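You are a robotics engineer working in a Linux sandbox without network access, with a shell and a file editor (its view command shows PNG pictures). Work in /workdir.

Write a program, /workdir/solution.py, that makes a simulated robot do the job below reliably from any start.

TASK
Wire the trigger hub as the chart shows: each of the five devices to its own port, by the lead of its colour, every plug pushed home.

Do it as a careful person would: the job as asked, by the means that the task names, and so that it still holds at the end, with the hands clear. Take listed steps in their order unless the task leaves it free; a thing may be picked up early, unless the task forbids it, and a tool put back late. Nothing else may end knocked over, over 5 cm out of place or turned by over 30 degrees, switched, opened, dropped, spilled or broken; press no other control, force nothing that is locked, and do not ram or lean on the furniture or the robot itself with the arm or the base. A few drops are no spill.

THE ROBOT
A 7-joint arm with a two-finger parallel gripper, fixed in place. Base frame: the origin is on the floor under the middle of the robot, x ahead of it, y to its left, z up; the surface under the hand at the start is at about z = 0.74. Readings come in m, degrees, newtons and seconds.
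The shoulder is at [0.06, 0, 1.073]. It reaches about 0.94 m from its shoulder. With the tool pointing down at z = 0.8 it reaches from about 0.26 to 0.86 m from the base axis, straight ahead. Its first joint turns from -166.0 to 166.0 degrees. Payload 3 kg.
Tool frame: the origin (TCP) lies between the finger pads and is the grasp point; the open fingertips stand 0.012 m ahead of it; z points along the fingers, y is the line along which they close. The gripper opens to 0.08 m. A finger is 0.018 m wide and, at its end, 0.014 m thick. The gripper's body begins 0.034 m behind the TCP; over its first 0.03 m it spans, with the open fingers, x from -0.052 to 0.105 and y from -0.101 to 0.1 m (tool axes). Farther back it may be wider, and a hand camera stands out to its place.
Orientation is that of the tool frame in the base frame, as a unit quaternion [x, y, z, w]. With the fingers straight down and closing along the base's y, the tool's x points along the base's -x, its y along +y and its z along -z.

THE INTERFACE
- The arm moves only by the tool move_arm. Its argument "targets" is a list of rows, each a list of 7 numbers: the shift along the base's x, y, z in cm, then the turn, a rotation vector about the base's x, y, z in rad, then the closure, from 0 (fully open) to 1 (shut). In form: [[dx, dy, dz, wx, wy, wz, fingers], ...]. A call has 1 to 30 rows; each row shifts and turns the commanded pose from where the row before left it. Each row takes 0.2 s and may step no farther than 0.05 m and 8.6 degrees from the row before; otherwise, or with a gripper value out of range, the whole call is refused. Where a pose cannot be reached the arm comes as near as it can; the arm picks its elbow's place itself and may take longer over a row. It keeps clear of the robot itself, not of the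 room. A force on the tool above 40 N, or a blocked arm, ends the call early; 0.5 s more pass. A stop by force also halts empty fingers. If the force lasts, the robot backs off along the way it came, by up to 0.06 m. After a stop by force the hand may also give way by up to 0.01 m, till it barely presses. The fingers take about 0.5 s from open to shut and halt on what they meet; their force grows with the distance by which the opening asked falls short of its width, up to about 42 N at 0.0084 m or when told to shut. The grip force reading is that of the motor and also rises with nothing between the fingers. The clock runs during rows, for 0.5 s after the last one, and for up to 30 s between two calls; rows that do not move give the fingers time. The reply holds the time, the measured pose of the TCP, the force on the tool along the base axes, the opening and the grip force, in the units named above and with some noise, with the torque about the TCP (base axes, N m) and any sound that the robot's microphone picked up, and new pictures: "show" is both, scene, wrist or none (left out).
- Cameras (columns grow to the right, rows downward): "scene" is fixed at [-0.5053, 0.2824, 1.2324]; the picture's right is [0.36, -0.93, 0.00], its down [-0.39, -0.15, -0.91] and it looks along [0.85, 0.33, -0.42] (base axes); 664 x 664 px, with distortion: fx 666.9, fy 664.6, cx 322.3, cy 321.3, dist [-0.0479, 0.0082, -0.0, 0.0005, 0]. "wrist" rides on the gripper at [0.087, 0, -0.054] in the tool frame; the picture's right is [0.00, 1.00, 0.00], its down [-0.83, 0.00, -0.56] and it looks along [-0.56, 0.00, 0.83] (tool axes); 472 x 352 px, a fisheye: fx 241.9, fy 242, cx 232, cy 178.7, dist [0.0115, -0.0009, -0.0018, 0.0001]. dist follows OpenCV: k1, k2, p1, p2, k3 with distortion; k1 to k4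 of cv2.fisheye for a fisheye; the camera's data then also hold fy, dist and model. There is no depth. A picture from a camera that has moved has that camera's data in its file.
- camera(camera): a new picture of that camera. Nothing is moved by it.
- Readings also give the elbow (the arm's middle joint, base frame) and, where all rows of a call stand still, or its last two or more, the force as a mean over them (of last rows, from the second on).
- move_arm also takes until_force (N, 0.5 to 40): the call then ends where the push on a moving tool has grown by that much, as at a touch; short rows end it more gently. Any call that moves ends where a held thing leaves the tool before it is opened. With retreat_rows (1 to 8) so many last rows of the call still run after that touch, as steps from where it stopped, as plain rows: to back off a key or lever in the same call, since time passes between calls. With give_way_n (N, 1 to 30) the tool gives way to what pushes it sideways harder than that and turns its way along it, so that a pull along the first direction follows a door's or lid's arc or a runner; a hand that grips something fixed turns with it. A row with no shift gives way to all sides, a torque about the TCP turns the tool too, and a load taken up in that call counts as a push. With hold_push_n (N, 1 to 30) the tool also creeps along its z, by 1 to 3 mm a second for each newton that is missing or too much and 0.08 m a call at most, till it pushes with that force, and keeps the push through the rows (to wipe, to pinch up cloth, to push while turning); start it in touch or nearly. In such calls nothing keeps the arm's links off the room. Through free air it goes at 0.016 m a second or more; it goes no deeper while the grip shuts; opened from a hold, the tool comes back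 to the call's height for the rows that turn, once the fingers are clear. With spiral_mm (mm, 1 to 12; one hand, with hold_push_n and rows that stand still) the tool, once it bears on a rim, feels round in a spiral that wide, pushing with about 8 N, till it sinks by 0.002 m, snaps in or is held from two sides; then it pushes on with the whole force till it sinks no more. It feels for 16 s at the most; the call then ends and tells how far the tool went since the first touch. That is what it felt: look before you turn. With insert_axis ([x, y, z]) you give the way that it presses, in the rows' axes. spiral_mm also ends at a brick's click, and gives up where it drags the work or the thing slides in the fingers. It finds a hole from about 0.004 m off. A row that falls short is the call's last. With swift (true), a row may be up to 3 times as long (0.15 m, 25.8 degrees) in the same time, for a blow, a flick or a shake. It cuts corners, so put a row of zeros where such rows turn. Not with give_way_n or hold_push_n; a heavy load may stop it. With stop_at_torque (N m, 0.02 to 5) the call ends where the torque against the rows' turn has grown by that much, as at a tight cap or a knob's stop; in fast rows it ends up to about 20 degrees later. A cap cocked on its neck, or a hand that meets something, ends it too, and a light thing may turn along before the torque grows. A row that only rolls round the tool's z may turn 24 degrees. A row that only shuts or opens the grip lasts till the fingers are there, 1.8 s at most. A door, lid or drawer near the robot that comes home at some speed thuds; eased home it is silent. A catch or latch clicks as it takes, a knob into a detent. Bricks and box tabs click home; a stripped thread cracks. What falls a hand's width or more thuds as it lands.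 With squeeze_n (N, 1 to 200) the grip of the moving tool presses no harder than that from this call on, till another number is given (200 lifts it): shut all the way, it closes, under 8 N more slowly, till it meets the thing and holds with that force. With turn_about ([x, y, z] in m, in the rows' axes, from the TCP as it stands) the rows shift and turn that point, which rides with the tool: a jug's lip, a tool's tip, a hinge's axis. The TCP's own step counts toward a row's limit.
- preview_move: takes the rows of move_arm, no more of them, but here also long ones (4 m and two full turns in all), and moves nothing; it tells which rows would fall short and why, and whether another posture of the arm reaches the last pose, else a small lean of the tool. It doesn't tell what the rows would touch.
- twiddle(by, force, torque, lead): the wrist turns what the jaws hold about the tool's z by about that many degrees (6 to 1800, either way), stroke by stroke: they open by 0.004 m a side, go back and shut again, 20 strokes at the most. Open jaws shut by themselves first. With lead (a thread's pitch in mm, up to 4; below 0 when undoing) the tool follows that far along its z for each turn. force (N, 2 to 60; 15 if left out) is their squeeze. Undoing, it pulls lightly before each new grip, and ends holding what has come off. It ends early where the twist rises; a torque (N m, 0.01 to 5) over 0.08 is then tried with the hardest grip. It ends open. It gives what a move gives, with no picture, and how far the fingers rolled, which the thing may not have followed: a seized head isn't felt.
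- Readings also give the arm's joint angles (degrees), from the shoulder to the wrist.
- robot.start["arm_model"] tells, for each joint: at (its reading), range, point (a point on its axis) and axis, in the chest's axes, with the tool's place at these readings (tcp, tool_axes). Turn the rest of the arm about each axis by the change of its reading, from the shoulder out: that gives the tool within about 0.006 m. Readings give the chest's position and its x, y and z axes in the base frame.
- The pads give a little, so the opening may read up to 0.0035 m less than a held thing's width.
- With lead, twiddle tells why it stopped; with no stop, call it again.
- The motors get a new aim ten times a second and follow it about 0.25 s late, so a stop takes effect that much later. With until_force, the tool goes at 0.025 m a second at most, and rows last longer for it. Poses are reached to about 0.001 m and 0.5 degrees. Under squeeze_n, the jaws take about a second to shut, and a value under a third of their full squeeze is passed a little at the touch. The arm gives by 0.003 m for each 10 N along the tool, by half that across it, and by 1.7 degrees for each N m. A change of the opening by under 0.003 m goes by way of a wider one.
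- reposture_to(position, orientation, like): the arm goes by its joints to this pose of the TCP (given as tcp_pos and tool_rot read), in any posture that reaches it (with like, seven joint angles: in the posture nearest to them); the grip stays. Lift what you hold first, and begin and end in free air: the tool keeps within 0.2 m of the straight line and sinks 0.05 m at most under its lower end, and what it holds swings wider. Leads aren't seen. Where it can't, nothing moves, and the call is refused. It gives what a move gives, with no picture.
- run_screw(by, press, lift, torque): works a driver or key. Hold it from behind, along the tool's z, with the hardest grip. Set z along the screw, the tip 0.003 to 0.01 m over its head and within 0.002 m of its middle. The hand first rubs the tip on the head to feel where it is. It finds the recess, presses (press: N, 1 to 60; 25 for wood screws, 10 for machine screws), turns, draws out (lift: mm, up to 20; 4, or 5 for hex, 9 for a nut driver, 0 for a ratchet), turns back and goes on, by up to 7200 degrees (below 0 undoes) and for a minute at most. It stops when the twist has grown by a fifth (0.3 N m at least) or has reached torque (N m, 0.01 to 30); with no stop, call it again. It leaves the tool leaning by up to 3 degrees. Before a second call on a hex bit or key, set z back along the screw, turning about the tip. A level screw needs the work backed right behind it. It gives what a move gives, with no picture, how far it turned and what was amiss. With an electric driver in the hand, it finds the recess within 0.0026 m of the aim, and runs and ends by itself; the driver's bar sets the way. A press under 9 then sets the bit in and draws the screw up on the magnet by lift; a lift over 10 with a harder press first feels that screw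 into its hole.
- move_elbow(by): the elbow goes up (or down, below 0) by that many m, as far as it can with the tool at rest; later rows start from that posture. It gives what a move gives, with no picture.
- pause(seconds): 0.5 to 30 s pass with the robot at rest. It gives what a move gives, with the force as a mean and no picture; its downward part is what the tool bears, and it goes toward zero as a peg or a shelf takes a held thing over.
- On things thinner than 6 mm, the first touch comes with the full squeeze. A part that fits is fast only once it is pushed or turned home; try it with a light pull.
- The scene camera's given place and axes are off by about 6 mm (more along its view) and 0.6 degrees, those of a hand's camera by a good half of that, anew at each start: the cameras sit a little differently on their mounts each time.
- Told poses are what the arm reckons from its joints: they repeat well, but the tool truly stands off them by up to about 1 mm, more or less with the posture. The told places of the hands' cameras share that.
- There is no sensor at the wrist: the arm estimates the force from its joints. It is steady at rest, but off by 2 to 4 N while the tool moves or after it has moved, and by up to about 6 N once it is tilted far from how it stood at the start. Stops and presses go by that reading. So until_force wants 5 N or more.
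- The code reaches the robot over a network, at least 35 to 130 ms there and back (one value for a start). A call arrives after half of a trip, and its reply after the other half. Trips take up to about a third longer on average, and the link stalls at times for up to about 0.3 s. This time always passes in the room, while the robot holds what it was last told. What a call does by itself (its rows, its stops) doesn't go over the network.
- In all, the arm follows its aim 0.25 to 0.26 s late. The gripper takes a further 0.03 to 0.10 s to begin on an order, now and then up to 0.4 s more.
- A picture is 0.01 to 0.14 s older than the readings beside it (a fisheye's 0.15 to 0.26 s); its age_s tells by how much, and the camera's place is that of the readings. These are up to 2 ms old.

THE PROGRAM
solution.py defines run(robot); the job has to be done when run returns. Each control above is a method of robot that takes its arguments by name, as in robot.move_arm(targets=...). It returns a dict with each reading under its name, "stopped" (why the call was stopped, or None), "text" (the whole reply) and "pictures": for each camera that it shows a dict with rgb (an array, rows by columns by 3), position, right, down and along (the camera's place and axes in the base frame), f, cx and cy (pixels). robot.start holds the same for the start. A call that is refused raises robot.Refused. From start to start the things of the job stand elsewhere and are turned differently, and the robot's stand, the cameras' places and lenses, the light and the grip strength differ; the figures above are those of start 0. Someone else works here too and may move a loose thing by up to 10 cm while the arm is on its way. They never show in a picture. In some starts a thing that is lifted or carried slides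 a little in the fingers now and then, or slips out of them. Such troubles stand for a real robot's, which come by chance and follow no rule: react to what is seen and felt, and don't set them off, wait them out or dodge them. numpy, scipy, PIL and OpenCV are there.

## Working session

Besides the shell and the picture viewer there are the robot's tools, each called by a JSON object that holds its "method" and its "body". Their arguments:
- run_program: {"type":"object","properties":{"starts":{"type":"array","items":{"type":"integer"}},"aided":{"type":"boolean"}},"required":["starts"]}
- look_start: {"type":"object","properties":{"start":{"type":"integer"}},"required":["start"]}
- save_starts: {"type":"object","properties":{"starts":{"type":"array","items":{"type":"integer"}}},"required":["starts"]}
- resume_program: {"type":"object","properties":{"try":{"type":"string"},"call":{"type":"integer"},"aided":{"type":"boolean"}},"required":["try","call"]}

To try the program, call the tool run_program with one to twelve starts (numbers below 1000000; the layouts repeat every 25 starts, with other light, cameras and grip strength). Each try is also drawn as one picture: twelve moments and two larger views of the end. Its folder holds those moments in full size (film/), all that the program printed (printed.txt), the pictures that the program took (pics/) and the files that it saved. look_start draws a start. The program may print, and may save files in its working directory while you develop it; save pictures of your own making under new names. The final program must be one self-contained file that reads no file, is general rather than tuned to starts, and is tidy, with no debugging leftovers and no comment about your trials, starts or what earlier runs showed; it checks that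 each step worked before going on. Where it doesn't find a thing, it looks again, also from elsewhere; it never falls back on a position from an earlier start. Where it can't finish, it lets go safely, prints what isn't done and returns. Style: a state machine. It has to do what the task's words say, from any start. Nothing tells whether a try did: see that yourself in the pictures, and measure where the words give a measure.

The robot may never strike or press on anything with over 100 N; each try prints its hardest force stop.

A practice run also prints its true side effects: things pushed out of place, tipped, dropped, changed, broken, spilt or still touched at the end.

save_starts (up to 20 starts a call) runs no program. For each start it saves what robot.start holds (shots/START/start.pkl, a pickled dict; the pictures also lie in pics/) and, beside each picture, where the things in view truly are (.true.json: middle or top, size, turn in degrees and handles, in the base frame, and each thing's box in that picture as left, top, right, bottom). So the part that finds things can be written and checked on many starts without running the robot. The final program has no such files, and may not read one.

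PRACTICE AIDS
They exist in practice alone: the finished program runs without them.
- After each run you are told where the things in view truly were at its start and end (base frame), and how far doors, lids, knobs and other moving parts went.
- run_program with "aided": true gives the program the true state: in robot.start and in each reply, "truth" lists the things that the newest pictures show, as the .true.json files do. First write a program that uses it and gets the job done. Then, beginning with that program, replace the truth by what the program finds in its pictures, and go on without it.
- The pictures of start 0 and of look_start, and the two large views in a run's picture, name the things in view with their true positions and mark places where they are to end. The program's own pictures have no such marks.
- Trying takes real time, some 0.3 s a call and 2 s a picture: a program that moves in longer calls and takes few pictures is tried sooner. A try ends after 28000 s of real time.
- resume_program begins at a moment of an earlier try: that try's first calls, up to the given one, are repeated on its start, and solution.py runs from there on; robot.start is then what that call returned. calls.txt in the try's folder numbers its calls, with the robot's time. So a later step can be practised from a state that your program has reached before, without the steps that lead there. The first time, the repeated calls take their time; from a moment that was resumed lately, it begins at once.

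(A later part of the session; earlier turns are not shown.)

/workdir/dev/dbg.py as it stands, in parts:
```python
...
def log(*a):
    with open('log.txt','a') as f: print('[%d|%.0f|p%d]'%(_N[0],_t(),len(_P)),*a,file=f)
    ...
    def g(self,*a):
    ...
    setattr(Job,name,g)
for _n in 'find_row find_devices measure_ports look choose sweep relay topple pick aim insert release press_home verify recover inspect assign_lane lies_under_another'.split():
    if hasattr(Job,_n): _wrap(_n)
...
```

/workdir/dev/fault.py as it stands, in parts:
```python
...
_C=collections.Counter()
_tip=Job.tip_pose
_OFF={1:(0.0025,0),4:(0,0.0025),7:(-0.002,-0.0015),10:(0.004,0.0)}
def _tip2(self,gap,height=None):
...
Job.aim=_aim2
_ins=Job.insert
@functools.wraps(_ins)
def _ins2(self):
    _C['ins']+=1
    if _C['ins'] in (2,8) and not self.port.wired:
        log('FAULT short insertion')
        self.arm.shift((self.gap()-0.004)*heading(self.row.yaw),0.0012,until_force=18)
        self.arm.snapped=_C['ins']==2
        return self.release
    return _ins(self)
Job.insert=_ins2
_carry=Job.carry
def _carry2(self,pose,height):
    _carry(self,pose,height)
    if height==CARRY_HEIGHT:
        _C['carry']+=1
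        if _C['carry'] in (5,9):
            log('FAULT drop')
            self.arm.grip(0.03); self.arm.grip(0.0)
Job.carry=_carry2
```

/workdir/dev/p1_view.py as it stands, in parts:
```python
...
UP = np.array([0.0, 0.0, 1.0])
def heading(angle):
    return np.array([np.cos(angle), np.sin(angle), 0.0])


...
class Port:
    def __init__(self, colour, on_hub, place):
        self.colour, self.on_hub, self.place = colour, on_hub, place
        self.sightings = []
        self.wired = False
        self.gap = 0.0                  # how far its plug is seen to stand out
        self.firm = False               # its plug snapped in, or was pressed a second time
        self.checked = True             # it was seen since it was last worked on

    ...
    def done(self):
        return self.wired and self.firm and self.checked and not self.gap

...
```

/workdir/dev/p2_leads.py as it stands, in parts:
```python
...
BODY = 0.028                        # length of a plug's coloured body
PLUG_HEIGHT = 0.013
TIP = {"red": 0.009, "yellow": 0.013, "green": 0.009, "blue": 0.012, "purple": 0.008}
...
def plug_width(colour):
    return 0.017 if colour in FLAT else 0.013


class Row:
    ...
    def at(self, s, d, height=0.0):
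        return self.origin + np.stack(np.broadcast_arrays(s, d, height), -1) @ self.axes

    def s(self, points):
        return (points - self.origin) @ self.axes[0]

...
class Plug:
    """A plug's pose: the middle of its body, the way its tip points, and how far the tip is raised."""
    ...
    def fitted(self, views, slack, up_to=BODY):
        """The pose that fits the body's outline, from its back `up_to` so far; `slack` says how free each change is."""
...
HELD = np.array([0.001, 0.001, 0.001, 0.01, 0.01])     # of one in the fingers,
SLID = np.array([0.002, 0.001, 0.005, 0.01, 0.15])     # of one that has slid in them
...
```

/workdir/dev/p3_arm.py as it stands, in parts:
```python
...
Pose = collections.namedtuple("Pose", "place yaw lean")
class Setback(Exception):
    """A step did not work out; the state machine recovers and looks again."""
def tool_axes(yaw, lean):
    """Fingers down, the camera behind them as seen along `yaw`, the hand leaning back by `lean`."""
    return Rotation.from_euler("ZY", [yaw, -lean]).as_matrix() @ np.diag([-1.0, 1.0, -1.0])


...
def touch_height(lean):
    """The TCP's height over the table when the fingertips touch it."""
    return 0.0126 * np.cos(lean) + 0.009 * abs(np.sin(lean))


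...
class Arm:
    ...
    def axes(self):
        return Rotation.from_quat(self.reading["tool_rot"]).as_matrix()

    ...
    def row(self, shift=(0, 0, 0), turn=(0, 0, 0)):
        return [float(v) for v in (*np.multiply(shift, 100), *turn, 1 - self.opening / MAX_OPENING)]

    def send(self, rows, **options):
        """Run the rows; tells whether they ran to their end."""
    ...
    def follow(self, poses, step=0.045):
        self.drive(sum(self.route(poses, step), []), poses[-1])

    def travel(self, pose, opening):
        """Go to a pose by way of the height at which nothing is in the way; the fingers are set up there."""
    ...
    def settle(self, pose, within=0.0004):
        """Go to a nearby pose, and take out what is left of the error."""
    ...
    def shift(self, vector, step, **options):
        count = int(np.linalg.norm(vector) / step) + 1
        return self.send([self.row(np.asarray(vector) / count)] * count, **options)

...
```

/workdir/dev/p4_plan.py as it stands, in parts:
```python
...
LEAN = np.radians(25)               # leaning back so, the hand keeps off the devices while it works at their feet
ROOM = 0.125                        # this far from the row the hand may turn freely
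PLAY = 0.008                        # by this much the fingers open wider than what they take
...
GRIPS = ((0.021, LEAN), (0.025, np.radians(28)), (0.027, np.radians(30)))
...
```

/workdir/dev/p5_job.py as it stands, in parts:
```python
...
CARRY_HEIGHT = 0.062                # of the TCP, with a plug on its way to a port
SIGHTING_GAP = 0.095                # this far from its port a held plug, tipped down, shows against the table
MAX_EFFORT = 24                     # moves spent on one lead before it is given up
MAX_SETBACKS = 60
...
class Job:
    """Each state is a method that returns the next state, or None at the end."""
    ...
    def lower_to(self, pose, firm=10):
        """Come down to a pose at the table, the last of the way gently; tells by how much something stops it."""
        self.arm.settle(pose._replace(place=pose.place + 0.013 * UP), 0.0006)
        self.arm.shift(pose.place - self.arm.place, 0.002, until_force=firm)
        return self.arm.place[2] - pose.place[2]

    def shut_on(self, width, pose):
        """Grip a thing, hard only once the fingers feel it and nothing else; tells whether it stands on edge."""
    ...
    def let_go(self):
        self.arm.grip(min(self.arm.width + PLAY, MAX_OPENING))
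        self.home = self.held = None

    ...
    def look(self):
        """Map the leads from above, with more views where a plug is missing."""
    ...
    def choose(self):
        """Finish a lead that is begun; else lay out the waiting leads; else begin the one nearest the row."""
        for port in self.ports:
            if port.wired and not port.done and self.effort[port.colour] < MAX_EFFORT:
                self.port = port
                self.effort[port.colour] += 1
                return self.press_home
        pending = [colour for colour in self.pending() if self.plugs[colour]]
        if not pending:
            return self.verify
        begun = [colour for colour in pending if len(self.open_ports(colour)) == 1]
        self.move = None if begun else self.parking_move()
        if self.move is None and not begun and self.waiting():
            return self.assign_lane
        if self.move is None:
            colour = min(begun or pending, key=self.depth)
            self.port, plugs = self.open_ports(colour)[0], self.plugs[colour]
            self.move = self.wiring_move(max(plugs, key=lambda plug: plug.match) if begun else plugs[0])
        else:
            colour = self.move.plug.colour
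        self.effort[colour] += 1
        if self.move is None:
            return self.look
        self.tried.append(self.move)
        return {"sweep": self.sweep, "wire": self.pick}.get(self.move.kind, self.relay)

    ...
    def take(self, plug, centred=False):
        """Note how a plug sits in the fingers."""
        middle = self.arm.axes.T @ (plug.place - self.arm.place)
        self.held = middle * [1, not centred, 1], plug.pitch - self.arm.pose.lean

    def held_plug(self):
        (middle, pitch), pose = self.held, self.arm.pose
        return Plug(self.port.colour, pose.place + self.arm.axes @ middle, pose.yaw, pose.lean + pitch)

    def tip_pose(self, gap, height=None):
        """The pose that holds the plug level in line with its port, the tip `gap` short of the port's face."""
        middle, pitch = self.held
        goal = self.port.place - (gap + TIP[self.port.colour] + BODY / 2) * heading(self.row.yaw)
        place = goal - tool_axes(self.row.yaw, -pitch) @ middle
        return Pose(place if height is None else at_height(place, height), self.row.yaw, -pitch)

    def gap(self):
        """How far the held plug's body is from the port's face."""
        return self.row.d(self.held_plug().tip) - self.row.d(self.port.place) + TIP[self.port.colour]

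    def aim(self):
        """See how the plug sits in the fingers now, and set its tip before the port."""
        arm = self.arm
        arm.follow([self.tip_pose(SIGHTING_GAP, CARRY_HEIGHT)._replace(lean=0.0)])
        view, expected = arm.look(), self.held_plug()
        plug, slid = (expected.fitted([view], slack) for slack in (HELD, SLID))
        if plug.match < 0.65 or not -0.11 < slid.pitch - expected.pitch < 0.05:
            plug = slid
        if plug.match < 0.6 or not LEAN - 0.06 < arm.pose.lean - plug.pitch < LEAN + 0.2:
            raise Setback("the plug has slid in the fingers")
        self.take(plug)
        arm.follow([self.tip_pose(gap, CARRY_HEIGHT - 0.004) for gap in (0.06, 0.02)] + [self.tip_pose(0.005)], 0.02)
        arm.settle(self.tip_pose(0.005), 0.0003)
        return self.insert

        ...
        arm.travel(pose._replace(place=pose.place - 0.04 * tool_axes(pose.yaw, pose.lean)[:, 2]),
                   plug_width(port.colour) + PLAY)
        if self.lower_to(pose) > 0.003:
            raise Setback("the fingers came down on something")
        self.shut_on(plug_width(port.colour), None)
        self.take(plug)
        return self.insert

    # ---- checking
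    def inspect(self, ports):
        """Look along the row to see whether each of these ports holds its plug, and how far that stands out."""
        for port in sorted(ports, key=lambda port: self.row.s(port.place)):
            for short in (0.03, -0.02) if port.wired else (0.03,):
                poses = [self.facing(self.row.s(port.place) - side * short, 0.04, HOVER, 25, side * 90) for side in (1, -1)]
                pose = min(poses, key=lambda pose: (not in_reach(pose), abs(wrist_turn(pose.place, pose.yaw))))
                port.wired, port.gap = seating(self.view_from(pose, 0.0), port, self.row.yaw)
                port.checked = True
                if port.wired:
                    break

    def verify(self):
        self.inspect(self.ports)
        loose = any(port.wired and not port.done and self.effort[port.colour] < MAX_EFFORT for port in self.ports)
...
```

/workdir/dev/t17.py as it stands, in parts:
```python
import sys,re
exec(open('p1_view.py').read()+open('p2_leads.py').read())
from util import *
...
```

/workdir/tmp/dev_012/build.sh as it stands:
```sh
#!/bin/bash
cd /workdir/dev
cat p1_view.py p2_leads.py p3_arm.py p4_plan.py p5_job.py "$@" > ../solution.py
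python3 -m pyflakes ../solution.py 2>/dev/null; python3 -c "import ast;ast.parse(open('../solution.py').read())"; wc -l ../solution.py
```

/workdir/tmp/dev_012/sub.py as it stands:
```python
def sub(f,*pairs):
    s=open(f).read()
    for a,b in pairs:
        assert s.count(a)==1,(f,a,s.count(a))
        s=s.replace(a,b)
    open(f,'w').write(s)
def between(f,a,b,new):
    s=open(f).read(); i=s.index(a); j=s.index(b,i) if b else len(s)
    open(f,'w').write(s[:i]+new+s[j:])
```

```bash
cd /workdir/runs && for r in 026_*; do echo == $r; grep -E "FAULT|insert |RAISED|choose -> press|spiral" $r/log.txt | cut -c1-200; done | sed -e 's/stopped in row \([0-9]*\): the force on the tool changed[^]]*/STOP \1/' -e 's/ q \[.*//' | grep -v "snap True gap.* release" | tail -45
```

```text
[441|746|p100]    send {'hold_push_n': 20, 'spiral_mm': 4} (-0.040,0.022) h=0.0401 F [-0.3  0.2  0.8] w 0.0165 ['the tool went since the first touch: [-0.0025, 0.0089, 0.0018]', 'heard: snap', 'stoppe
[469|790|p106] FAULT short insertion
[481|811|p110] choose -> press_home False
[488|822|p110] press_home RAISED Setback('the fingers shut to 0 mm on a thing of 13 mm')
[545|922|p123] FAULT drop
[549|925|p124] aim RAISED Setback('the plug has slid in the fingers')
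[600|1021|p136] FAULT aim offset (0.004, 0.0)
[609|1037|p137]    send {'hold_push_n': 20, 'spiral_mm': 4} (0.086,0.019) h=0.0422 F [0.9 1.5 0.4] w 0.012 ['the tool went since the first touch: [0.0041, 0.0094, 0.0015]', 'heard: snap', 'stopped in 
== 026_start307
[310|533|p74] FAULT aim offset (0.0025, 0)
[346|584|p81] FAULT short insertion
[356|604|p84] choose -> press_home False
[409|700|p95] FAULT aim offset (0, 0.0025)
[418|717|p96]    send {'hold_push_n': 20, 'spiral_mm': 4} (-0.001,0.018) h=0.0406 F [1.1 2.5 1.2] w 0.0116 ['the tool went since the first touch: [0.0002, 0.014, -0.003]', 'heard: snap', 'stopped in r
[436|753|p101] FAULT drop
[440|757|p102] aim RAISED Setback('the plug has slid in the fingers')
[518|897|p118] FAULT aim offset (-0.002, -0.0015)
[524|910|p119]    send {'hold_push_n': 20, 'spiral_mm': 4} (-0.042,0.019) h=0.0413 F [ 2.4  2.7 -0.6] w 0.0164 ['the tool went since the first touch: [-0.003, 0.009, 0.0016]', 'heard: snap', 'stopped 
[552|954|p125] FAULT short insertion
[562|972|p128] choose -> press_home False
[571|986|p128] insert the red port of the hub snap False gap -2.4 -> release
[594|1025|p134] FAULT drop
[598|1029|p135] aim RAISED Setback('the plug has slid in the fingers')
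[635|1095|p142] FAULT aim offset (0.004, 0.0)
[644|1111|p143]    send {'hold_push_n': 20, 'spiral_mm': 4} (0.185,0.019) h=0.0412 F [0.1 1.5 1.3] w 0.012 ['the tool went since the first touch: [0.0037, 0.0089, -0.0004]', 'heard: snap', 'stopped in
[680|1179|p155] sweep RAISED Setback('the red lead is not where it was')
[778|1352|p176] insert the red port of the device snap False gap -0.8 -> release
[789|1374|p180] choose -> press_home False
[796|1388|p180] insert the red port of the device snap False gap -1.2 -> release
[807|1408|p184] choose -> press_home False
== 026_start310
[217|388|p55] FAULT aim offset (0.0025, 0)
[247|441|p62] FAULT short insertion
[285|514|p74] choose -> press_home False
[314|568|p80] FAULT aim offset (0, 0.0025)
[344|625|p88] FAULT drop
[348|629|p89] aim RAISED Setback('the plug has slid in the fingers')
[417|762|p106] FAULT aim offset (-0.002, -0.0015)
[426|777|p107]    send {'hold_push_n': 20, 'spiral_mm': 4} (-0.042,0.019) h=0.0406 F [-1.2  3.5  0.3] w 0.0161 ['the tool went since the first touch: [0.0091, 0.002, 0.0021]', 'heard: snap', 'stopped 
[455|826|p115] FAULT short insertion
[465|845|p118] choose -> press_home False
[495|898|p125] FAULT drop
[505|912|p126] insert the red port of the device snap False gap -7.1 -> release
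[548|998|p138] FAULT aim offset (0.004, 0.0)
[557|1012|p139]    send {'hold_push_n': 20, 'spiral_mm': 4} (0.185,0.019) h=0.0419 F [ 0.3  1.1 -0.7] w 0.0112 ['the tool went since the first touch: [0.009, -0.0032, 0.0007]', 'heard: snap', 'stopped
```

```bash
cd /workdir/runs && awk -F'[[|]' '$2>=548' 026_start307/log.txt | cut -c1-210 | sed -e 's/stopped in row \([0-9]*\): the force on the tool changed[^]]*/STOP \1/' -e 's/ q \[.*//' | grep -v "straighten\|STRAY\|LYING\|RESTING" | head -120
```

```text
[552|954|p125] FAULT short insertion
[553|956|p125]    send {'until_force': 18} (0.083,0.026) h=0.0409 F [0.2 3.4 1.4] w 0.012 []
[562|972|p128]    seat m=0.88 [ 3.7 -2.4 -0. ]
[562|972|p128] inspect [('the red port of the hub', True, 0.0)]
[562|972|p128] choose -> press_home False
[568|981|p128]    send {'until_force': 10} (0.084,0.027) h=0.0400 F [ 0.7 -0.4  1.4] w 0.0208 []
[569|983|p128]    send {'squeeze_n': 12} (0.084,0.027) h=0.0402 F [ 2.2 -0.   1.5] w 0.012 []
[571|986|p128]    send {'until_force': 18} (0.084,0.024) h=0.0367 F [-0.4 12.2  0.8] w 0.0116 []
[571|986|p128] insert the red port of the hub snap False gap -2.4 -> release
[580|1004|p131]    seat m=0.77 [ 8.4 -2.9 -0. ]
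[582|1006|p132]    seat m=0.92 [ 4.2 -2.4 -0. ]
[582|1006|p132] inspect [('the red port of the hub', True, 0.0)]
[582|1006|p132] choose -> pick ('wire', 'red', '0.000', '(0.349,0.303)', '106', None, '-2.00')
[591|1018|p134]    send {'until_force': 10} (0.349,0.303) h=0.0154 F [ 0.2 -0.2  3.4] w 0.0208 []
[592|1020|p134]    send {'squeeze_n': 12} (0.349,0.303) h=0.0154 F [ 0.7 -1.2  1.7] w 0.0124 []
[594|1025|p134] FAULT drop
[598|1029|p135]    fit ['HELD'] red m=0.00 d [-0.1  0.7 -0.4] -0.0 0.0 err [-21.1 -12.9  38.3] yaw 1 pitch -25.6 tilt 88 ft [0.739, 0.755] | prior err [-21.  -13.6  38.6] yaw 1 pitch -25.6 tilt 88 ft [0.739, 0.
[598|1029|p135]    fit ['SLID'] red m=0.56 d [-1.7  1.9 26.7] -0.0 9.5 err [-11.6 -11.7  68.2] yaw 1 pitch -16.1 tilt 88 ft [0.739, 0.755] | prior 
[598|1029|p135] aim RAISED Setback('the plug has slid in the fingers')
[606|1042|p137] choose -> relay ('plug', 'red', '-0.007', '(0.200,0.115)', '-1', '(0.325,0.325)', '0.20')
[613|1052|p138]    send {'until_force': 10} (0.199,0.116) h=0.0167 F [-1.   1.4  4.1] w 0.0208 []
[614|1054|p138]    send {'squeeze_n': 12} (0.199,0.116) h=0.0165 F [1.3 0.3 5. ] w 0.012 []
[618|1063|p138]    send {'until_force': 8} (0.326,0.325) h=0.0160 F [ 1.2 -1.6  2. ] w 0.0116 []
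[623|1074|p140] choose -> pick ('wire', 'red', '0.000', '(0.318,0.323)', '121', None, '-2.00')
[632|1088|p142]    send {'until_force': 10} (0.318,0.323) h=0.0164 F [ 0.4 -0.4  1.8] w 0.0208 []
[633|1089|p142]    send {'squeeze_n': 12} (0.318,0.323) h=0.0165 F [ 0.7 -0.7  1.6] w 0.0124 []
[635|1095|p142] FAULT aim offset (0.004, 0.0)
[637|1096|p143]    fit ['HELD'] red m=1.00 d [-0.5  1.  -1. ] 0.3 -0.2 err [ 0.5  0.2 -0.7] yaw 2 pitch -25.0 tilt 68 ft [0.775, 0.806] | prior err [ 1.  -0.8  0.3] yaw 2 pitch -24.8 tilt 68 ft [0.775, 0.806]
[637|1096|p143]    fit ['SLID'] red m=1.00 d [-1.5  1.  -0.8] 0.3 -0.8 err [-0.5  0.2 -0.5] yaw 2 pitch -25.7 tilt 68 ft [0.775, 0.806] | prior 
[643|1105|p143]    send {'until_force': 18} (0.188,0.028) h=0.0417 F [1.1 1.  2.2] w 0.012 ["STOP 12
[644|1111|p143]    send {'hold_push_n': 20, 'spiral_mm': 4} (0.185,0.019) h=0.0412 F [0.1 1.5 1.3] w 0.012 ['the tool went since the first touch: [0.0037, 0.0089, -0.0004]', 'heard: snap', 'stopped in row 5: it
[644|1111|p143] insert the red port of the device snap True gap -1.9 -> release
[653|1127|p146]    seat m=0.65 [ 9.3 -2.8 -0. ]
[655|1130|p147]    seat m=0.88 [ 4.5 -2.3 -0. ]
[657|1132|p148]    seat m=1.00 [ 0.4 -1.  -0. ]
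[657|1132|p148] inspect [('the red port of the hub', False, 0.0), ('the red port of the device', True, 0.0)]
[657|1132|p148] choose -> relay ('cord', 'red', '0.078', '(0.194,0.104)', '7', '(0.315,0.256)', '1.60')
[662|1141|p149]    send {'until_force': 10} (0.193,0.104) h=0.0130 F [ 1.1 -0.5  5. ] w 0.016 []
[663|1143|p149]    send {'squeeze_n': 12} (0.193,0.104) h=0.0130 F [ 1.4 -1.4  2.9] w 0.0036 []
[665|1149|p149]    send {} (0.315,0.257) h=0.0544 F [ 1.  -0.9  2.7] w 0.0036 ['heard: pop']
[667|1152|p149]    send {'until_force': 8} (0.315,0.256) h=0.0144 F [ 2.2 -1.7  3.3] w 0.0036 []
[674|1168|p152]    seat m=0.19 [16.9  0.1  0. ]
[676|1171|p153]    seat m=0.23 [19.8  0.   0. ]
[678|1173|p154]    seat m=0.15 [20.7 -0.3 -0. ]
[678|1173|p154] inspect [('the red port of the hub', False, 0.0), ('the red port of the device', False, 0.0)]
[678|1173|p154] choose -> sweep ('sweep', 'red', '0.046', '(0.113,0.024)', '0', '(0.113,0.135)', '1.82')
[680|1179|p155] sweep RAISED Setback('the red lead is not where it was')
[690|1199|p158]    seat m=0.23 [17.2 -0.4 -0. ]
[690|1199|p158] inspect [('the red port of the hub', False, 0.0)]
[690|1199|p158] choose -> sweep ('sweep', 'red', '0.054', '(0.129,0.035)', '0', '(0.129,0.135)', '1.90')
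[698|1211|p159]    send {'until_force': 8} (0.130,0.037) h=0.0168 F [1.2 0.2 1. ] w 0.0 []
[699|1215|p159]    send {'until_force': 15} (0.130,0.135) h=0.0169 F [ 1.2 -0.7  2.1] w 0.0 []
[704|1226|p161] choose -> sweep ('sweep', 'red', '0.030', '(0.078,0.089)', '0', '(0.078,0.135)', '1.66')
[711|1236|p162]    send {'until_force': 8} (0.078,0.084) h=0.0166 F [ 1.  -0.4  1.3] w 0.0 []
[712|1238|p162]    send {'until_force': 15} (0.078,0.134) h=0.0173 F [ 1.  -2.5  2.4] w 0.0 []
[717|1246|p164] choose -> relay ('plug', 'red', '0.000', '(0.041,0.134)', '96', '(0.020,0.160)', '0.04')
[721|1255|p165]    send {'until_force': 10} (0.039,0.134) h=0.0140 F [0.5 0.6 2.2] w 0.0208 []
[722|1256|p165]    send {'squeeze_n': 12} (0.039,0.134) h=0.0140 F [-0.1  1.   1.9] w 0.012 []
[726|1262|p165]    send {'until_force': 8} (0.019,0.159) h=0.0148 F [ 2.2 -0.5  2.2] w 0.0116 []
[731|1272|p167] choose -> pick ('wire', 'red', '0.000', '(0.022,0.159)', '-90', None, '-2.00')
[737|1283|p169]    send {'until_force': 10} (0.020,0.157) h=0.0155 F [ 0.3 -0.3  2.7] w 0.0208 []
[738|1284|p169]    send {'squeeze_n': 12} (0.019,0.157) h=0.0154 F [-1.2 -0.5  2.5] w 0.012 []
[742|1291|p170]    fit ['HELD'] red m=1.00 d [-0.5  0.5 -1.1] -0.0 -0.3 err [ 0.3  0.1 -1.2] yaw 7 pitch -25.1 tilt 65 ft [0.775, 0.809] | prior err [ 0.8 -0.4 -0.1] yaw 7 pitch -24.7 tilt 65 ft [0.775, 0.809]
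[742|1291|p170]    fit ['SLID'] red m=1.00 d [-1.8  0.6 -0.8] -0.2 -1.7 err [-0.9  0.2 -0.9] yaw 7 pitch -26.5 tilt 65 ft [0.775, 0.809] | prior 
[748|1301|p170]    send {'until_force': 18} (0.084,0.019) h=0.0400 F [ 0.7 -0.2  1.2] w 0.0116 ['heard: snap', "STOP 18
[748|1301|p170] insert the red port of the hub snap True gap -1.2 -> release
[757|1317|p173]    seat m=1.00 [0.6 0.7 0. ]
[757|1317|p173] inspect [('the red port of the hub', True, 0.0)]
[757|1317|p173] choose -> pick ('wire', 'red', '0.000', '(0.340,0.299)', '163', None, '-2.00')
[766|1329|p175]    send {'until_force': 10} (0.340,0.300) h=0.0166 F [1.9 0.9 1.7] w 0.0208 []
[767|1330|p175]    send {'squeeze_n': 12} (0.340,0.300) h=0.0166 F [2.4 0.7 1.5] w 0.0124 []
[771|1339|p176]    fit ['HELD'] red m=1.00 d [-0.5  0.7 -1.1] 0.2 -0.4 err [ 1.2  0.5 -1.4] yaw -21 pitch -26.0 tilt 66 ft [0.773, 0.809] | prior err [ 1.6 -0.3 -0.2] yaw -21 pitch -25.6 tilt 66 ft [0.773, 0.80
[771|1339|p176]    fit ['SLID'] red m=1.00 d [-1.8  0.8 -0.8] 0.2 -2.2 err [-0.1  0.5 -1.1] yaw -21 pitch -27.7 tilt 66 ft [0.773, 0.809] | prior 
[777|1349|p176]    send {'until_force': 18} (0.184,0.020) h=0.0411 F [2.  1.2 1.5] w 0.012 ["STOP 18
[778|1352|p176]    send {'until_force': 25} (0.184,0.019) h=0.0408 F [ 1.3 22.   4.5] w 0.012 []
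[778|1352|p176] insert the red port of the device snap False gap -0.8 -> release
[787|1371|p179]    seat m=1.00 [0.7 0.3 0. ]
[789|1374|p180]    seat m=0.65 [-1.9 -2.6 -0. ]
[789|1374|p180] inspect [('the red port of the hub', True, 0.0), ('the red port of the device', True, 0.0)]
[789|1374|p180] choose -> press_home False
[792|1381|p180]    send {'until_force': 10} (0.185,0.027) h=0.0386 F [ 1.3 -0.8  2.2] w 0.0208 []
[793|1382|p180]    send {'squeeze_n': 12} (0.184,0.027) h=0.0387 F [ 2.  -0.2  2.5] w 0.0124 []
[795|1385|p180]    send {'until_force': 18} (0.185,0.027) h=0.0380 F [0.5 1.2 0.3] w 0.012 ["STOP 6
[796|1388|p180]    send {'until_force': 25} (0.184,0.026) h=0.0371 F [-2.6 25.1  2.4] w 0.012 []
[796|1388|p180] insert the red port of the device snap False gap -1.2 -> release
[805|1406|p183]    seat m=1.00 [0.8 0.8 0. ]
[807|1408|p184]    seat m=0.73 [-2.  -2.7 -0. ]
[807|1408|p184] inspect [('the red port of the hub', True, 0.0), ('the red port of the device', True, np.float64(0.002))]
[807|1408|p184] choose -> press_home False
[813|1418|p184]    send {'until_force': 10} (0.185,0.029) h=0.0386 F [0.3 0.5 2.8] w 0.0208 []
[814|1420|p184]    send {'squeeze_n': 12} (0.185,0.029) h=0.0388 F [1.  0.2 2.1] w 0.0124 []
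[816|1423|p184]    send {'until_force': 18} (0.185,0.028) h=0.0385 F [0.1 0.9 1.3] w 0.012 ["STOP 8
[817|1425|p184]    send {'until_force': 25} (0.185,0.026) h=0.0381 F [-1.9 19.2  4.8] w 0.012 ['heard: snap']
[817|1425|p184] insert the red port of the device snap True gap -1.0 -> release
[826|1444|p187]    seat m=0.77 [ 6.1 -1.2 -0. ]
[828|1447|p188]    seat m=0.77 [ 0.1 -1.2 -0. ]
[828|1447|p188] inspect [('the red port of the device', True, 0.0)]
[828|1447|p188] choose -> pick ('wire', 'green', '0.000', '(-0.323,0.344)', '-95', None, '-2.00')
[834|1460|p190]    send {'until_force': 10} (-0.325,0.344) h=0.0160 F [1.1 0.6 1.5] w 0.0208 []
[835|1462|p190]    send {'squeeze_n': 12} (-0.325,0.344) h=0.0161 F [0.8 0.6 1.7] w 0.012 []
[839|1468|p191]    fit ['HELD'] green m=0.95 d [-0.   0.5 -1.7] -0.1 -0.5 err [ 0.5  0.2 -1.3] yaw -1 pitch -25.4 tilt 65 ft [0.774, 0.806] | prior err [ 0.6 -0.3  0.4] yaw -1 pitch -25.0 tilt 65 ft [0.774, 0.8
[839|1468|p191]    fit ['SLID'] green m=1.00 d [ 0.1  0.5 -1.7] -0.1 -2.2 err [ 0.7  0.2 -1.2] yaw -1 pitch -27.2 tilt 65 ft [0.774, 0.806] | prior 
[845|1478|p191]    send {'until_force': 18} (-0.246,0.020) h=0.0419 F [0.5 0.6 0.1] w 0.0116 ['heard: snap', "STOP 18
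[845|1478|p191] insert the green port of the device snap True gap -1.5 -> release
[854|1497|p194]    seat m=1.00 [ 0.  -0.2 -0. ]
[856|1500|p195]    seat m=1.00 [-0.1 -0.2 -0. ]
[858|1503|p196]    seat m=1.00 [ 0.1 -0.9 -0. ]
[858|1503|p196] inspect [('the yellow port of the hub', True, 0.0), ('the yellow port of the device', True, 0.0), ('the green port of the device', True, 0.0)]
[858|1503|p196] choose -> pick ('wire', 'green', '0.000', '(0.012,0.319)', '123', None, '-2.00')
[865|1513|p198]    send {'until_force': 10} (0.013,0.321) h=0.0156 F [ 1.6 -0.4  1.2] w 0.0208 []
[866|1515|p198]    send {'squeeze_n': 12} (0.013,0.321) h=0.0157 F [1.9 0.9 2.1] w 0.012 []
[870|1522|p199]    fit ['HELD'] green m=0.95 d [-0.3  0.5 -1.9] 0.0 -0.5 err [ 1.7 -0.4 -1.7] yaw -0 pitch -25.7 tilt 65 ft [0.775, 0.807] | prior err [ 2.1 -0.9  0.2] yaw -0 pitch -25.3 tilt 65 ft [0.775, 0.80
[870|1522|p199]    fit ['SLID'] green m=0.95 d [-0.9  0.6 -1.8] -0.0 -2.4 err [ 1.2 -0.3 -1.6] yaw -0 pitch -27.7 tilt 65 ft [0.775, 0.807] | prior 
[876|1531|p199]    send {'until_force': 18} (-0.085,0.018) h=0.0421 F [-1.1 16.5  3.4] w 0.0116 ['heard: snap']
[876|1531|p199] insert the green port of the hub snap True gap -2.7 -> release
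[885|1550|p202]    seat m=1.00 [ 0.  -0.2 -0. ]
[887|1552|p203]    seat m=1.00 [1.  0.2 0. ]
[889|1556|p204]    seat m=1.00 [-0.3 -0.2 -0. ]
[889|1556|p204] inspect [('the green port of the hub', True, 0.0), ('the yellow port of the hub', True, 0.0), ('the yellow port of the device', True, 0.0)]
[889|1556|p204] choose -> verify False
```

View /workdir/runs/026_start307/film.png

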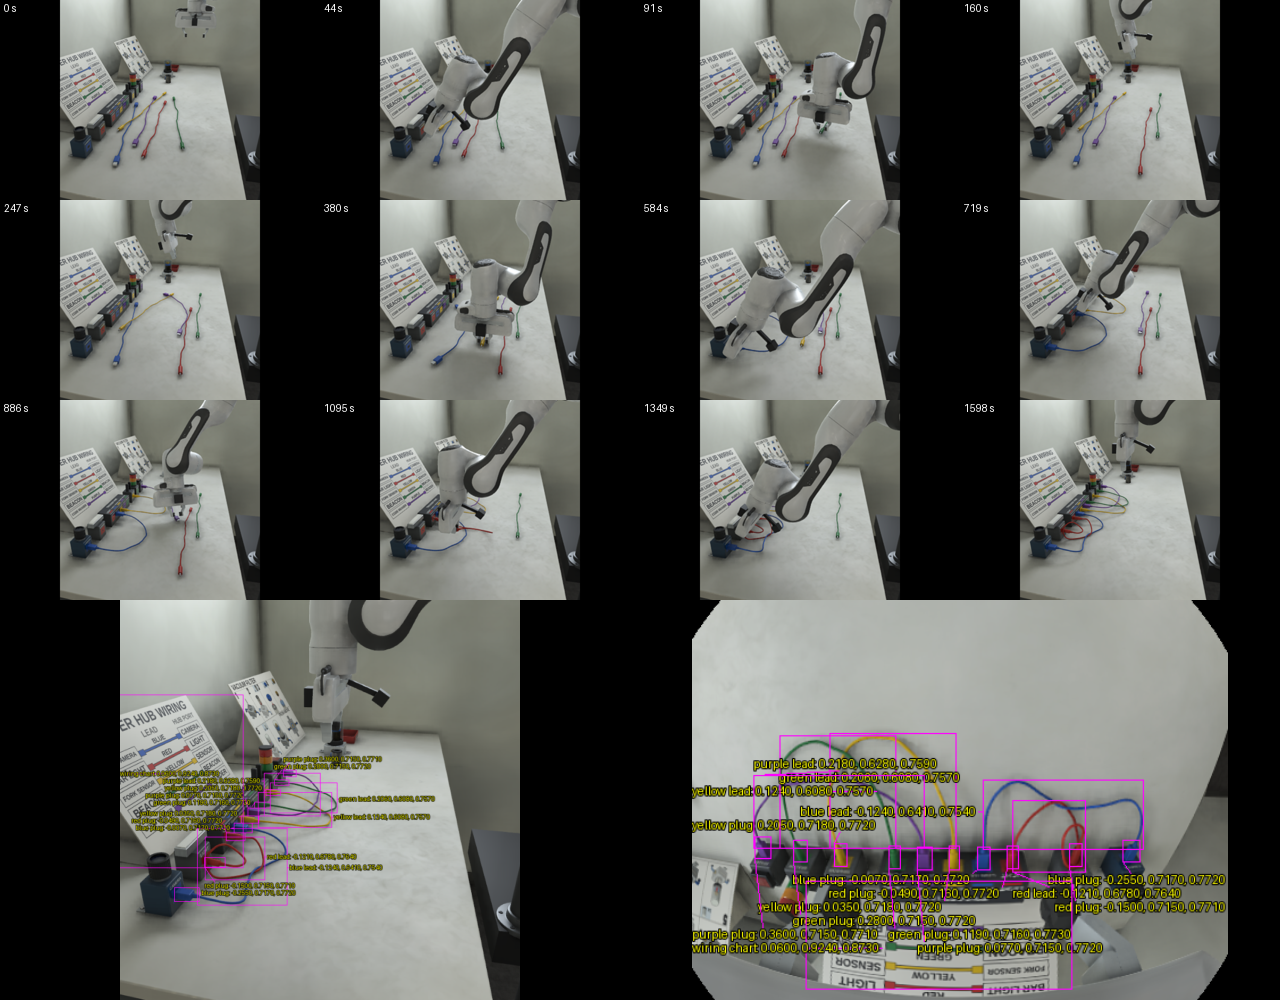

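```bash
cd /workdir/runs && for p in 019 020 021 022 023 024 025; do echo $p $(cat ${p}_*/log.txt 2>/dev/null | grep -c "snap True") $(cat ${p}_*/log.txt 2>/dev/null | grep -c "snap False") spiral $(cat ${p}_*/log.txt 2>/dev/null | grep -c "spiral_mm") pop $(cat ${p}_*/log.txt 2>/dev/null | grep -c "heard: pop"); done; grep -h "snap False" 02[0-5]_*/log.txt | cut -c1-120
python3 - <<'EOF'
import glob,re,numpy as np
R=[]
for f in sorted(glob.glob('/workdir/runs/02[25]_*/log.txt')):
    for l in open(f):
        m=re.search(r'seat m=(\S+) \[(.*?)\]',l)
        if m: R.append([float(m[1])]+[float(v) for v in m[2].split()][:2])
R=np.array(R); g=R[R[:,0]>=0.6]
print(len(R),len(g)); 
for k,n in ((0,'m'),(1,'depth'),(2,'aside')): print(n,np.percentile(g[:,k],[0,1,5,50,95,99,100]))
print(g[(np.abs(g[:,1])>2)|(np.abs(g[:,2])>2)])
EOF
```

```text
019 0 0 spiral 0 pop 0
020 0 0 spiral 0 pop 0
021 0 0 spiral 0 pop 0
022 120 0 spiral 0 pop 0
023 0 0 spiral 0 pop 0
024 0 0 spiral 0 pop 0
025 80 0 spiral 0 pop 0
614 609
m [0.81 0.93 0.96 1.   1.   1.   1.  ]
depth [-0.7 -0.5 -0.1  0.8  1.8  2.4  5.2]
aside [-1.8   -1.592 -1.2   -0.2    0.76   1.2    1.6  ]
[[ 1.    2.2   0.8 ]
 [ 1.    2.1   0.4 ]
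 [ 1.    2.3   0.4 ]
 [ 1.    2.1   0.  ]
 [ 1.    2.5   0.1 ]
 [ 1.    2.4   0.7 ]
 [ 1.    2.2   0.3 ]
 [ 1.    2.2   0.5 ]
 [ 1.    2.2   1.  ]
 [ 1.    2.6   1.2 ]
 [ 1.    2.2   0.7 ]
 [ 1.    2.5   1.2 ]
 [ 1.    2.4  -0.1 ]
 [ 1.    2.4   0.2 ]
 [ 1.    2.3   0.5 ]
 [ 1.    2.1  -0.5 ]
 [ 1.    2.4   0.7 ]
 [ 1.    3.   -0.3 ]
 [ 1.    2.8  -0.2 ]
 [ 0.96  5.2  -1.2 ]]
```

```bash
cd /workdir/dev && python3 - <<'EOF'
from sub import sub,between
f='p5_job.py'
between(f,'    def aim(self):','    # ---- checking','''    def check_grip(self):
        if self.arm.width < PLUG_HEIGHT - 0.0035:
            raise Setback("the plug has left the fingers")

    def aim(self):
        """See how the plug sits in the fingers now, and set its tip before the port."""
        arm = self.arm
        arm.follow([self.tip_pose(SIGHTING_GAP, CARRY_HEIGHT)._replace(lean=0.0)])
        view, expected = arm.look(), self.held_plug()
        self.check_grip()
        plug, slid = (expected.fitted([view], slack) for slack in (HELD, SLID))
        if plug.match < 0.65 or not -0.11 < slid.pitch - expected.pitch < 0.05:
            plug = slid
        if plug.match < 0.6 or not LEAN - 0.06 < arm.pose.lean - plug.pitch < LEAN + 0.2:
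            raise Setback("the plug has slid in the fingers")
        self.take(plug)
        arm.follow([self.tip_pose(gap, CARRY_HEIGHT - 0.004) for gap in (0.06, 0.02)] + [self.tip_pose(0.005)], 0.02)
        arm.settle(self.tip_pose(0.005), 0.0003)
        return self.insert

    def insert(self):
        """Push the plug in till it is heard to snap home; if it does not, draw it out and aim again."""
        arm, way = self.arm, heading(self.row.yaw)
        arm.snapped = False
        self.attempts += 1
        arm.shift((self.gap() + 0.007) * way, 0.0012, until_force=18)
        self.check_grip()
        if not arm.snapped and self.gap() > TIP[self.port.colour] - 0.005:      # on the rim: feel for the socket
            arm.send([arm.row()] * 5, hold_push_n=20, spiral_mm=4, insert_axis=way.tolist())
            self.check_grip()
        if not arm.snapped:
            arm.shift(0.008 * way, 0.001, until_force=25)
        if arm.snapped:
            return self.release
        arm.shift(-0.02 * way, 0.003)
        if self.attempts == MAX_ATTEMPTS:
            raise Setback(f"the plug did not go into {self.port}")
        arm.follow([self.tip_pose(SIGHTING_GAP, CARRY_HEIGHT)], 0.015)
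        return self.aim

    def release(self):
        arm, port = self.arm, self.port
        port.wired, port.snapped, port.checked = True, True, False
        arm.shift(-0.002 * heading(self.row.yaw), 0.002)
        self.let_go()
        arm.shift(-0.045 * arm.axes[:, 2], 0.02)
        return self.look

    def regrip(self):
        """Take hold of a plug that sits in its port but is not known to be home."""
        arm, port, (back, lean) = self.arm, self.port, GRIPS[-1]
        plug = Plug(port.colour, port.place - (port.gap + BODY / 2) * heading(self.row.yaw), self.row.yaw)
        pose = Pose(plug.place + (BODY / 2 - back) * heading(plug.yaw) + 0.008 * UP, plug.yaw, lean + 0.05)
        port.checked = False
        arm.travel(pose._replace(place=pose.place - 0.04 * tool_axes(pose.yaw, pose.lean)[:, 2]),
                   plug_width(port.colour) + PLAY)
        if self.lower_to(pose) > 0.003:
            raise Setback("the fingers came down on something")
        self.shut_on(plug_width(port.colour), None)
        self.take(plug)
        self.home = pose._replace(place=self.row.at(self.row.s(port.place), ROOM + 0.03, touch_height(pose.lean)))
        self.attempts = 0
        port.wired = port.snapped = False
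        return self.insert

''')
sub(f,('return self.press_home','return self.regrip'),
 ('MAX_EFFORT = 24 ','MAX_ATTEMPTS = 3                    # pushes of a plug before it is laid down and taken anew\nMAX_EFFORT = 24 '),
 ('''                if port.wired:
                    break

    def verify''','''                if port.wired:
                    break
            port.snapped &= port.wired

    def verify'''))
sub('p1_view.py',('self.firm = False               # its plug snapped in, or was pressed a second time','self.snapped = False            # its plug was heard to snap home'),
 ('self.wired and self.firm and','self.wired and self.snapped and'))
sub('dbg.py',('release press_home verify','release regrip verify'))
EOF
grep -n "firm\|press_home" p*.py; grep -n "port.wired, port.gap = " -B6 -A6 p5_job.py
```

```text
p5_job.py:98:    def lower_to(self, pose, firm=10):
p5_job.py:101:        self.arm.shift(pose.place - self.arm.place, 0.002, until_force=firm)
468-    def inspect(self, ports):
469-        """Look along the row to see whether each of these ports holds its plug, and how far that stands out."""
470-        for port in sorted(ports, key=lambda port: self.row.s(port.place)):
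471-            for short in (0.03, -0.02) if port.wired else (0.03,):
472-                poses = [self.facing(self.row.s(port.place) - side * short, 0.04, HOVER, 25, side * 90) for side in (1, -1)]
473-                pose = min(poses, key=lambda pose: (not in_reach(pose), abs(wrist_turn(pose.place, pose.yaw))))
474:                port.wired, port.gap = seating(self.view_from(pose, 0.0), port, self.row.yaw)
475-                port.checked = True
476-                if port.wired:
477-                    break
478-            port.snapped &= port.wired
479-
480-    def verify(self):
```

```bash
cd /workdir/dev && python3 - <<'EOF'
from sub import sub,between
sub('p5_job.py',('def lower_to(self, pose, firm=10):','def lower_to(self, pose):'),('0.002, until_force=firm)','0.002, until_force=10)'))
between('fault.py','_ins=Job.insert','_carry=Job.carry','''_ins=Job.insert
_DEAF=[False]
_s2=Arm.send
def _send3(self,rows,**o):
    r=_s2(self,rows,**o)
    if _DEAF[0]: self.snapped=False
    return r
Arm.send=_send3
@functools.wraps(_ins)
def _ins2(self):
    _C['ins']+=1
    n=_C['ins']
    if n==2:
        log('FAULT short insertion')
        self.arm.shift((self.gap()-0.0045)*heading(self.row.yaw),0.0012,until_force=18)
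        return self.release
    _DEAF[0]=n in (4,10,11,12)
    if _DEAF[0]: log('FAULT deaf')
    try: return _ins(self)
    finally: _DEAF[0]=False
Job.insert=_ins2
_rel=Job.release
@functools.wraps(_rel)
def _rel2(self):
    r=_rel(self); _C['rel']+=1
    if _C['rel'] in (5,10): log('FAULT forget snap'); self.port.snapped=False
    return r
Job.release=_rel2
''')
sub('fault.py',("_OFF={1:(0.0025,0),4:(0,0.0025),7:(-0.002,-0.0015),10:(0.004,0.0)}","_OFF={1:(0.007,0),7:(0,-0.006)}"),("in (5,9):","in (9,):"))
EOF
./build.sh dbg.py fault.py
```

```text
1477 ../solution.py
```

{"method": "run_program", "body": {"starts": [325,327,330,334], "aided": true}}

```text
start 325: the program ran to its end; ended at 1336 s after 765 calls; force stops 0; side effects: none; picture: runs/027_start325/film.png
truly, at the start (base frame, m): blue lead middle [0.148, 0.669, 0.743]; blue plug middle [-0.066, 0.685, 0.746], turned 85.0 degrees; blue plug middle [0.363, 0.653, 0.746], turned -93.0 degrees; red lead middle [0.297, 0.616, 0.745]; red plug middle [0.083, 0.617, 0.746], turned -92.0 degrees; red plug middle [0.511, 0.632, 0.746], turned 95.0 degrees; yellow lead middle [0.231, 0.68, 0.743]; yellow plug middle [0.446, 0.665, 0.746], turned -93.0 degrees; yellow plug middle [0.017, 0.709, 0.746], turned 79.0 degrees; green lead middle [0.344, 0.506, 0.743]; green plug middle [0.557, 0.494, 0.746], turned -93.0 degrees; green plug middle [0.13, 0.519, 0.746], turned 87.0 degrees; purple lead middle [0.19, 0.576, 0.743]; purple plug middle [0.403, 0.59, 0.746], turned -84.0 degrees; purple plug middle [-0.022, 0.563, 0.746], turned 89.0 degrees
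truly, at the end (base frame, m): blue lead middle [0.073, 0.621, 0.755]; blue plug middle [-0.055, 0.717, 0.772], turned 0.0 degrees; blue plug middle [0.193, 0.717, 0.772], turned 0.0 degrees; red lead middle [0.1, 0.604, 0.755]; red plug middle [0.05, 0.716, 0.772], turned 0.0 degrees; red plug middle [0.151, 0.716, 0.772], turned 0.0 degrees; yellow lead middle [0.315, 0.609, 0.754]; yellow plug middle [0.405, 0.718, 0.772], turned 0.0 degrees; yellow plug middle [0.235, 0.718, 0.772], turned 0.0 degrees; green lead middle [0.406, 0.607, 0.756]; green plug middle [0.48, 0.716, 0.772], turned 0.0 degrees; green plug middle [0.319, 0.716, 0.772], turned 1.0 degrees; purple lead middle [0.419, 0.629, 0.758]; purple plug middle [0.56, 0.715, 0.772], turned 0.0 degrees; purple plug middle [0.277, 0.715, 0.773], turned 0.0 degrees; wiring chart middle [0.235, 0.928, 0.873], turned 0.0 degrees
insert: the plug did not go into the blue port of the device
aim: the plug has left the fingers
All five devices are wired to the hub.
time 1335.8 effort {'green': 4, 'purple': 6, 'red': 4, 'blue': 9, 'yellow': 7} setbacks 2

start 327: the program ran to its end; ended at 1389 s after 791 calls; force stops 0; side effects: none; picture: runs/027_start327/film.png
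truly, at the start (base frame, m): blue lead middle [0.614, -0.104, 0.743]; blue plug middle [0.636, 0.11, 0.746], turned -6.0 degrees; blue plug middle [0.59, -0.319, 0.746], turned 174.0 degrees; red lead middle [0.5, -0.137, 0.743]; red plug middle [0.473, 0.075, 0.746], turned 7.0 degrees; red plug middle [0.527, -0.349, 0.746], turned -173.0 degrees; yellow lead middle [0.61, -0.311, 0.743]; yellow plug middle [0.61, -0.527, 0.746], turned -179.0 degrees; yellow plug middle [0.605, -0.095, 0.746], turned 3.0 degrees; green lead middle [0.445, -0.272, 0.743]; green plug middle [0.493, -0.48, 0.746], turned -167.0 degrees; green plug middle [0.398, -0.063, 0.746], turned 13.0 degrees; purple lead middle [0.559, -0.201, 0.743]; purple plug middle [0.557, -0.414, 0.746], turned 180.0 degrees; purple plug middle [0.559, 0.013, 0.746], turned 0.0 degrees
truly, at the end (base frame, m): blue lead middle [0.57, -0.071, 0.753]; blue plug middle [0.667, 0.055, 0.771], turned -90.0 degrees; blue plug middle [0.667, -0.193, 0.771], turned -91.0 degrees; red lead middle [0.554, -0.099, 0.755]; red plug middle [0.666, -0.05, 0.772], turned -90.0 degrees; red plug middle [0.666, -0.151, 0.772], turned -90.0 degrees; yellow lead middle [0.559, -0.317, 0.754]; yellow plug middle [0.668, -0.405, 0.772], turned -90.0 degrees; yellow plug middle [0.668, -0.235, 0.772], turned -90.0 degrees; green lead middle [0.558, -0.406, 0.756]; green plug middle [0.666, -0.48, 0.772], turned -90.0 degrees; green plug middle [0.666, -0.319, 0.772], turned -90.0 degrees; purple lead middle [0.579, -0.419, 0.758]; purple plug middle [0.665, -0.56, 0.772], turned -90.0 degrees; purple plug middle [0.665, -0.277, 0.772], turned -90.0 degrees; wiring chart middle [0.874, -0.2, 0.873], turned -91.0 degrees
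aim: the plug has slid in the fingers
insert: the plug did not go into the yellow port of the hub
aim: the plug has left the fingers
All five devices are wired to the hub.
time 1388.7 effort {'green': 4, 'red': 7, 'purple': 4, 'yellow': 9, 'blue': 6} setbacks 3

start 330: the program ran to its end; ended at 1306 s after 753 calls; force stops 0; side effects: none; picture: runs/027_start330/film.png
truly, at the start (base frame, m): blue lead middle [-0.03, 0.61, 0.743]; blue plug middle [-0.244, 0.585, 0.746], turned 97.0 degrees; blue plug middle [0.185, 0.634, 0.746], turned -84.0 degrees; red lead middle [0.035, 0.516, 0.743]; red plug middle [-0.177, 0.549, 0.746], turned 81.0 degrees; red plug middle [0.245, 0.479, 0.746], turned -96.0 degrees; yellow lead middle [0.112, 0.65, 0.743]; yellow plug middle [0.328, 0.634, 0.746], turned -94.0 degrees; yellow plug middle [-0.103, 0.664, 0.746], turned 86.0 degrees; green lead middle [0.019, 0.488, 0.744]; green plug middle [0.216, 0.556, 0.746], turned -64.0 degrees; green plug middle [-0.191, 0.481, 0.746], turned 85.0 degrees; purple lead middle [0.059, 0.598, 0.743]; purple plug middle [0.272, 0.588, 0.746], turned -89.0 degrees; purple plug middle [-0.152, 0.622, 0.747], turned 79.0 degrees
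truly, at the end (base frame, m): blue lead middle [-0.079, 0.62, 0.754]; blue plug middle [-0.205, 0.717, 0.772], turned 0.0 degrees; blue plug middle [0.043, 0.717, 0.772], turned 0.0 degrees; red lead middle [-0.051, 0.604, 0.755]; red plug middle [-0.1, 0.716, 0.772], turned 0.0 degrees; red plug middle [0.001, 0.716, 0.772], turned 0.0 degrees; yellow lead middle [0.165, 0.609, 0.754]; yellow plug middle [0.255, 0.718, 0.772], turned 0.0 degrees; yellow plug middle [0.085, 0.718, 0.772], turned 0.0 degrees; green lead middle [0.256, 0.607, 0.755]; green plug middle [0.33, 0.715, 0.771], turned 0.0 degrees; green plug middle [0.169, 0.716, 0.772], turned 0.0 degrees; purple lead middle [0.269, 0.629, 0.757]; purple plug middle [0.41, 0.715, 0.772], turned 0.0 degrees; purple plug middle [0.127, 0.715, 0.772], turned 1.0 degrees; wiring chart middle [0.07, 0.918, 0.873], turned 0.0 degrees
insert: the plug did not go into the purple port of the hub
aim: the plug has left the fingers
All five devices are wired to the hub.
time 1306.1 effort {'green': 4, 'red': 7, 'purple': 7, 'blue': 4, 'yellow': 6} setbacks 2

start 334: the program ran to its end; ended at 1389 s after 795 calls; force stops 0; side effects: none; picture: runs/027_start334/film.png
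truly, at the start (base frame, m): blue lead middle [0.61, -0.005, 0.743]; blue plug middle [0.633, 0.21, 0.746], turned -6.0 degrees; blue plug middle [0.586, -0.219, 0.746], turned 174.0 degrees; red lead middle [0.499, -0.081, 0.743]; red plug middle [0.496, 0.133, 0.746], turned 1.0 degrees; red plug middle [0.502, -0.294, 0.746], turned -179.0 degrees; yellow lead middle [0.636, -0.177, 0.743]; yellow plug middle [0.621, -0.392, 0.746], turned 176.0 degrees; yellow plug middle [0.65, 0.039, 0.746], turned -4.0 degrees; green lead middle [0.438, -0.084, 0.743]; green plug middle [0.415, -0.296, 0.746], turned 174.0 degrees; green plug middle [0.462, 0.129, 0.746], turned -6.0 degrees; purple lead middle [0.557, -0.063, 0.743]; purple plug middle [0.54, -0.276, 0.746], turned 176.0 degrees; purple plug middle [0.573, 0.15, 0.746], turned -4.0 degrees
truly, at the end (base frame, m): blue lead middle [0.57, 0.027, 0.754]; blue plug middle [0.667, 0.155, 0.772], turned -90.0 degrees; blue plug middle [0.667, -0.093, 0.772], turned -90.0 degrees; red lead middle [0.554, 0.001, 0.755]; red plug middle [0.666, 0.05, 0.772], turned -90.0 degrees; red plug middle [0.666, -0.051, 0.772], turned -90.0 degrees; yellow lead middle [0.559, -0.216, 0.753]; yellow plug middle [0.668, -0.305, 0.772], turned -90.0 degrees; yellow plug middle [0.668, -0.135, 0.772], turned -90.0 degrees; green lead middle [0.557, -0.306, 0.755]; green plug middle [0.666, -0.38, 0.772], turned -90.0 degrees; green plug middle [0.665, -0.219, 0.771], turned -91.0 degrees; purple lead middle [0.579, -0.318, 0.757]; purple plug middle [0.665, -0.46, 0.772], turned -90.0 degrees; purple plug middle [0.665, -0.177, 0.772], turned -90.0 degrees; wiring chart middle [0.88, -0.111, 0.873], turned -89.0 degrees
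insert: the plug did not go into the red port of the hub
aim: the plug has left the fingers
aim: the plug has slid in the fingers
All five devices are wired to the hub.
time 1388.8 effort {'green': 7, 'red': 7, 'purple': 5, 'blue': 6, 'yellow': 7} setbacks 3
```

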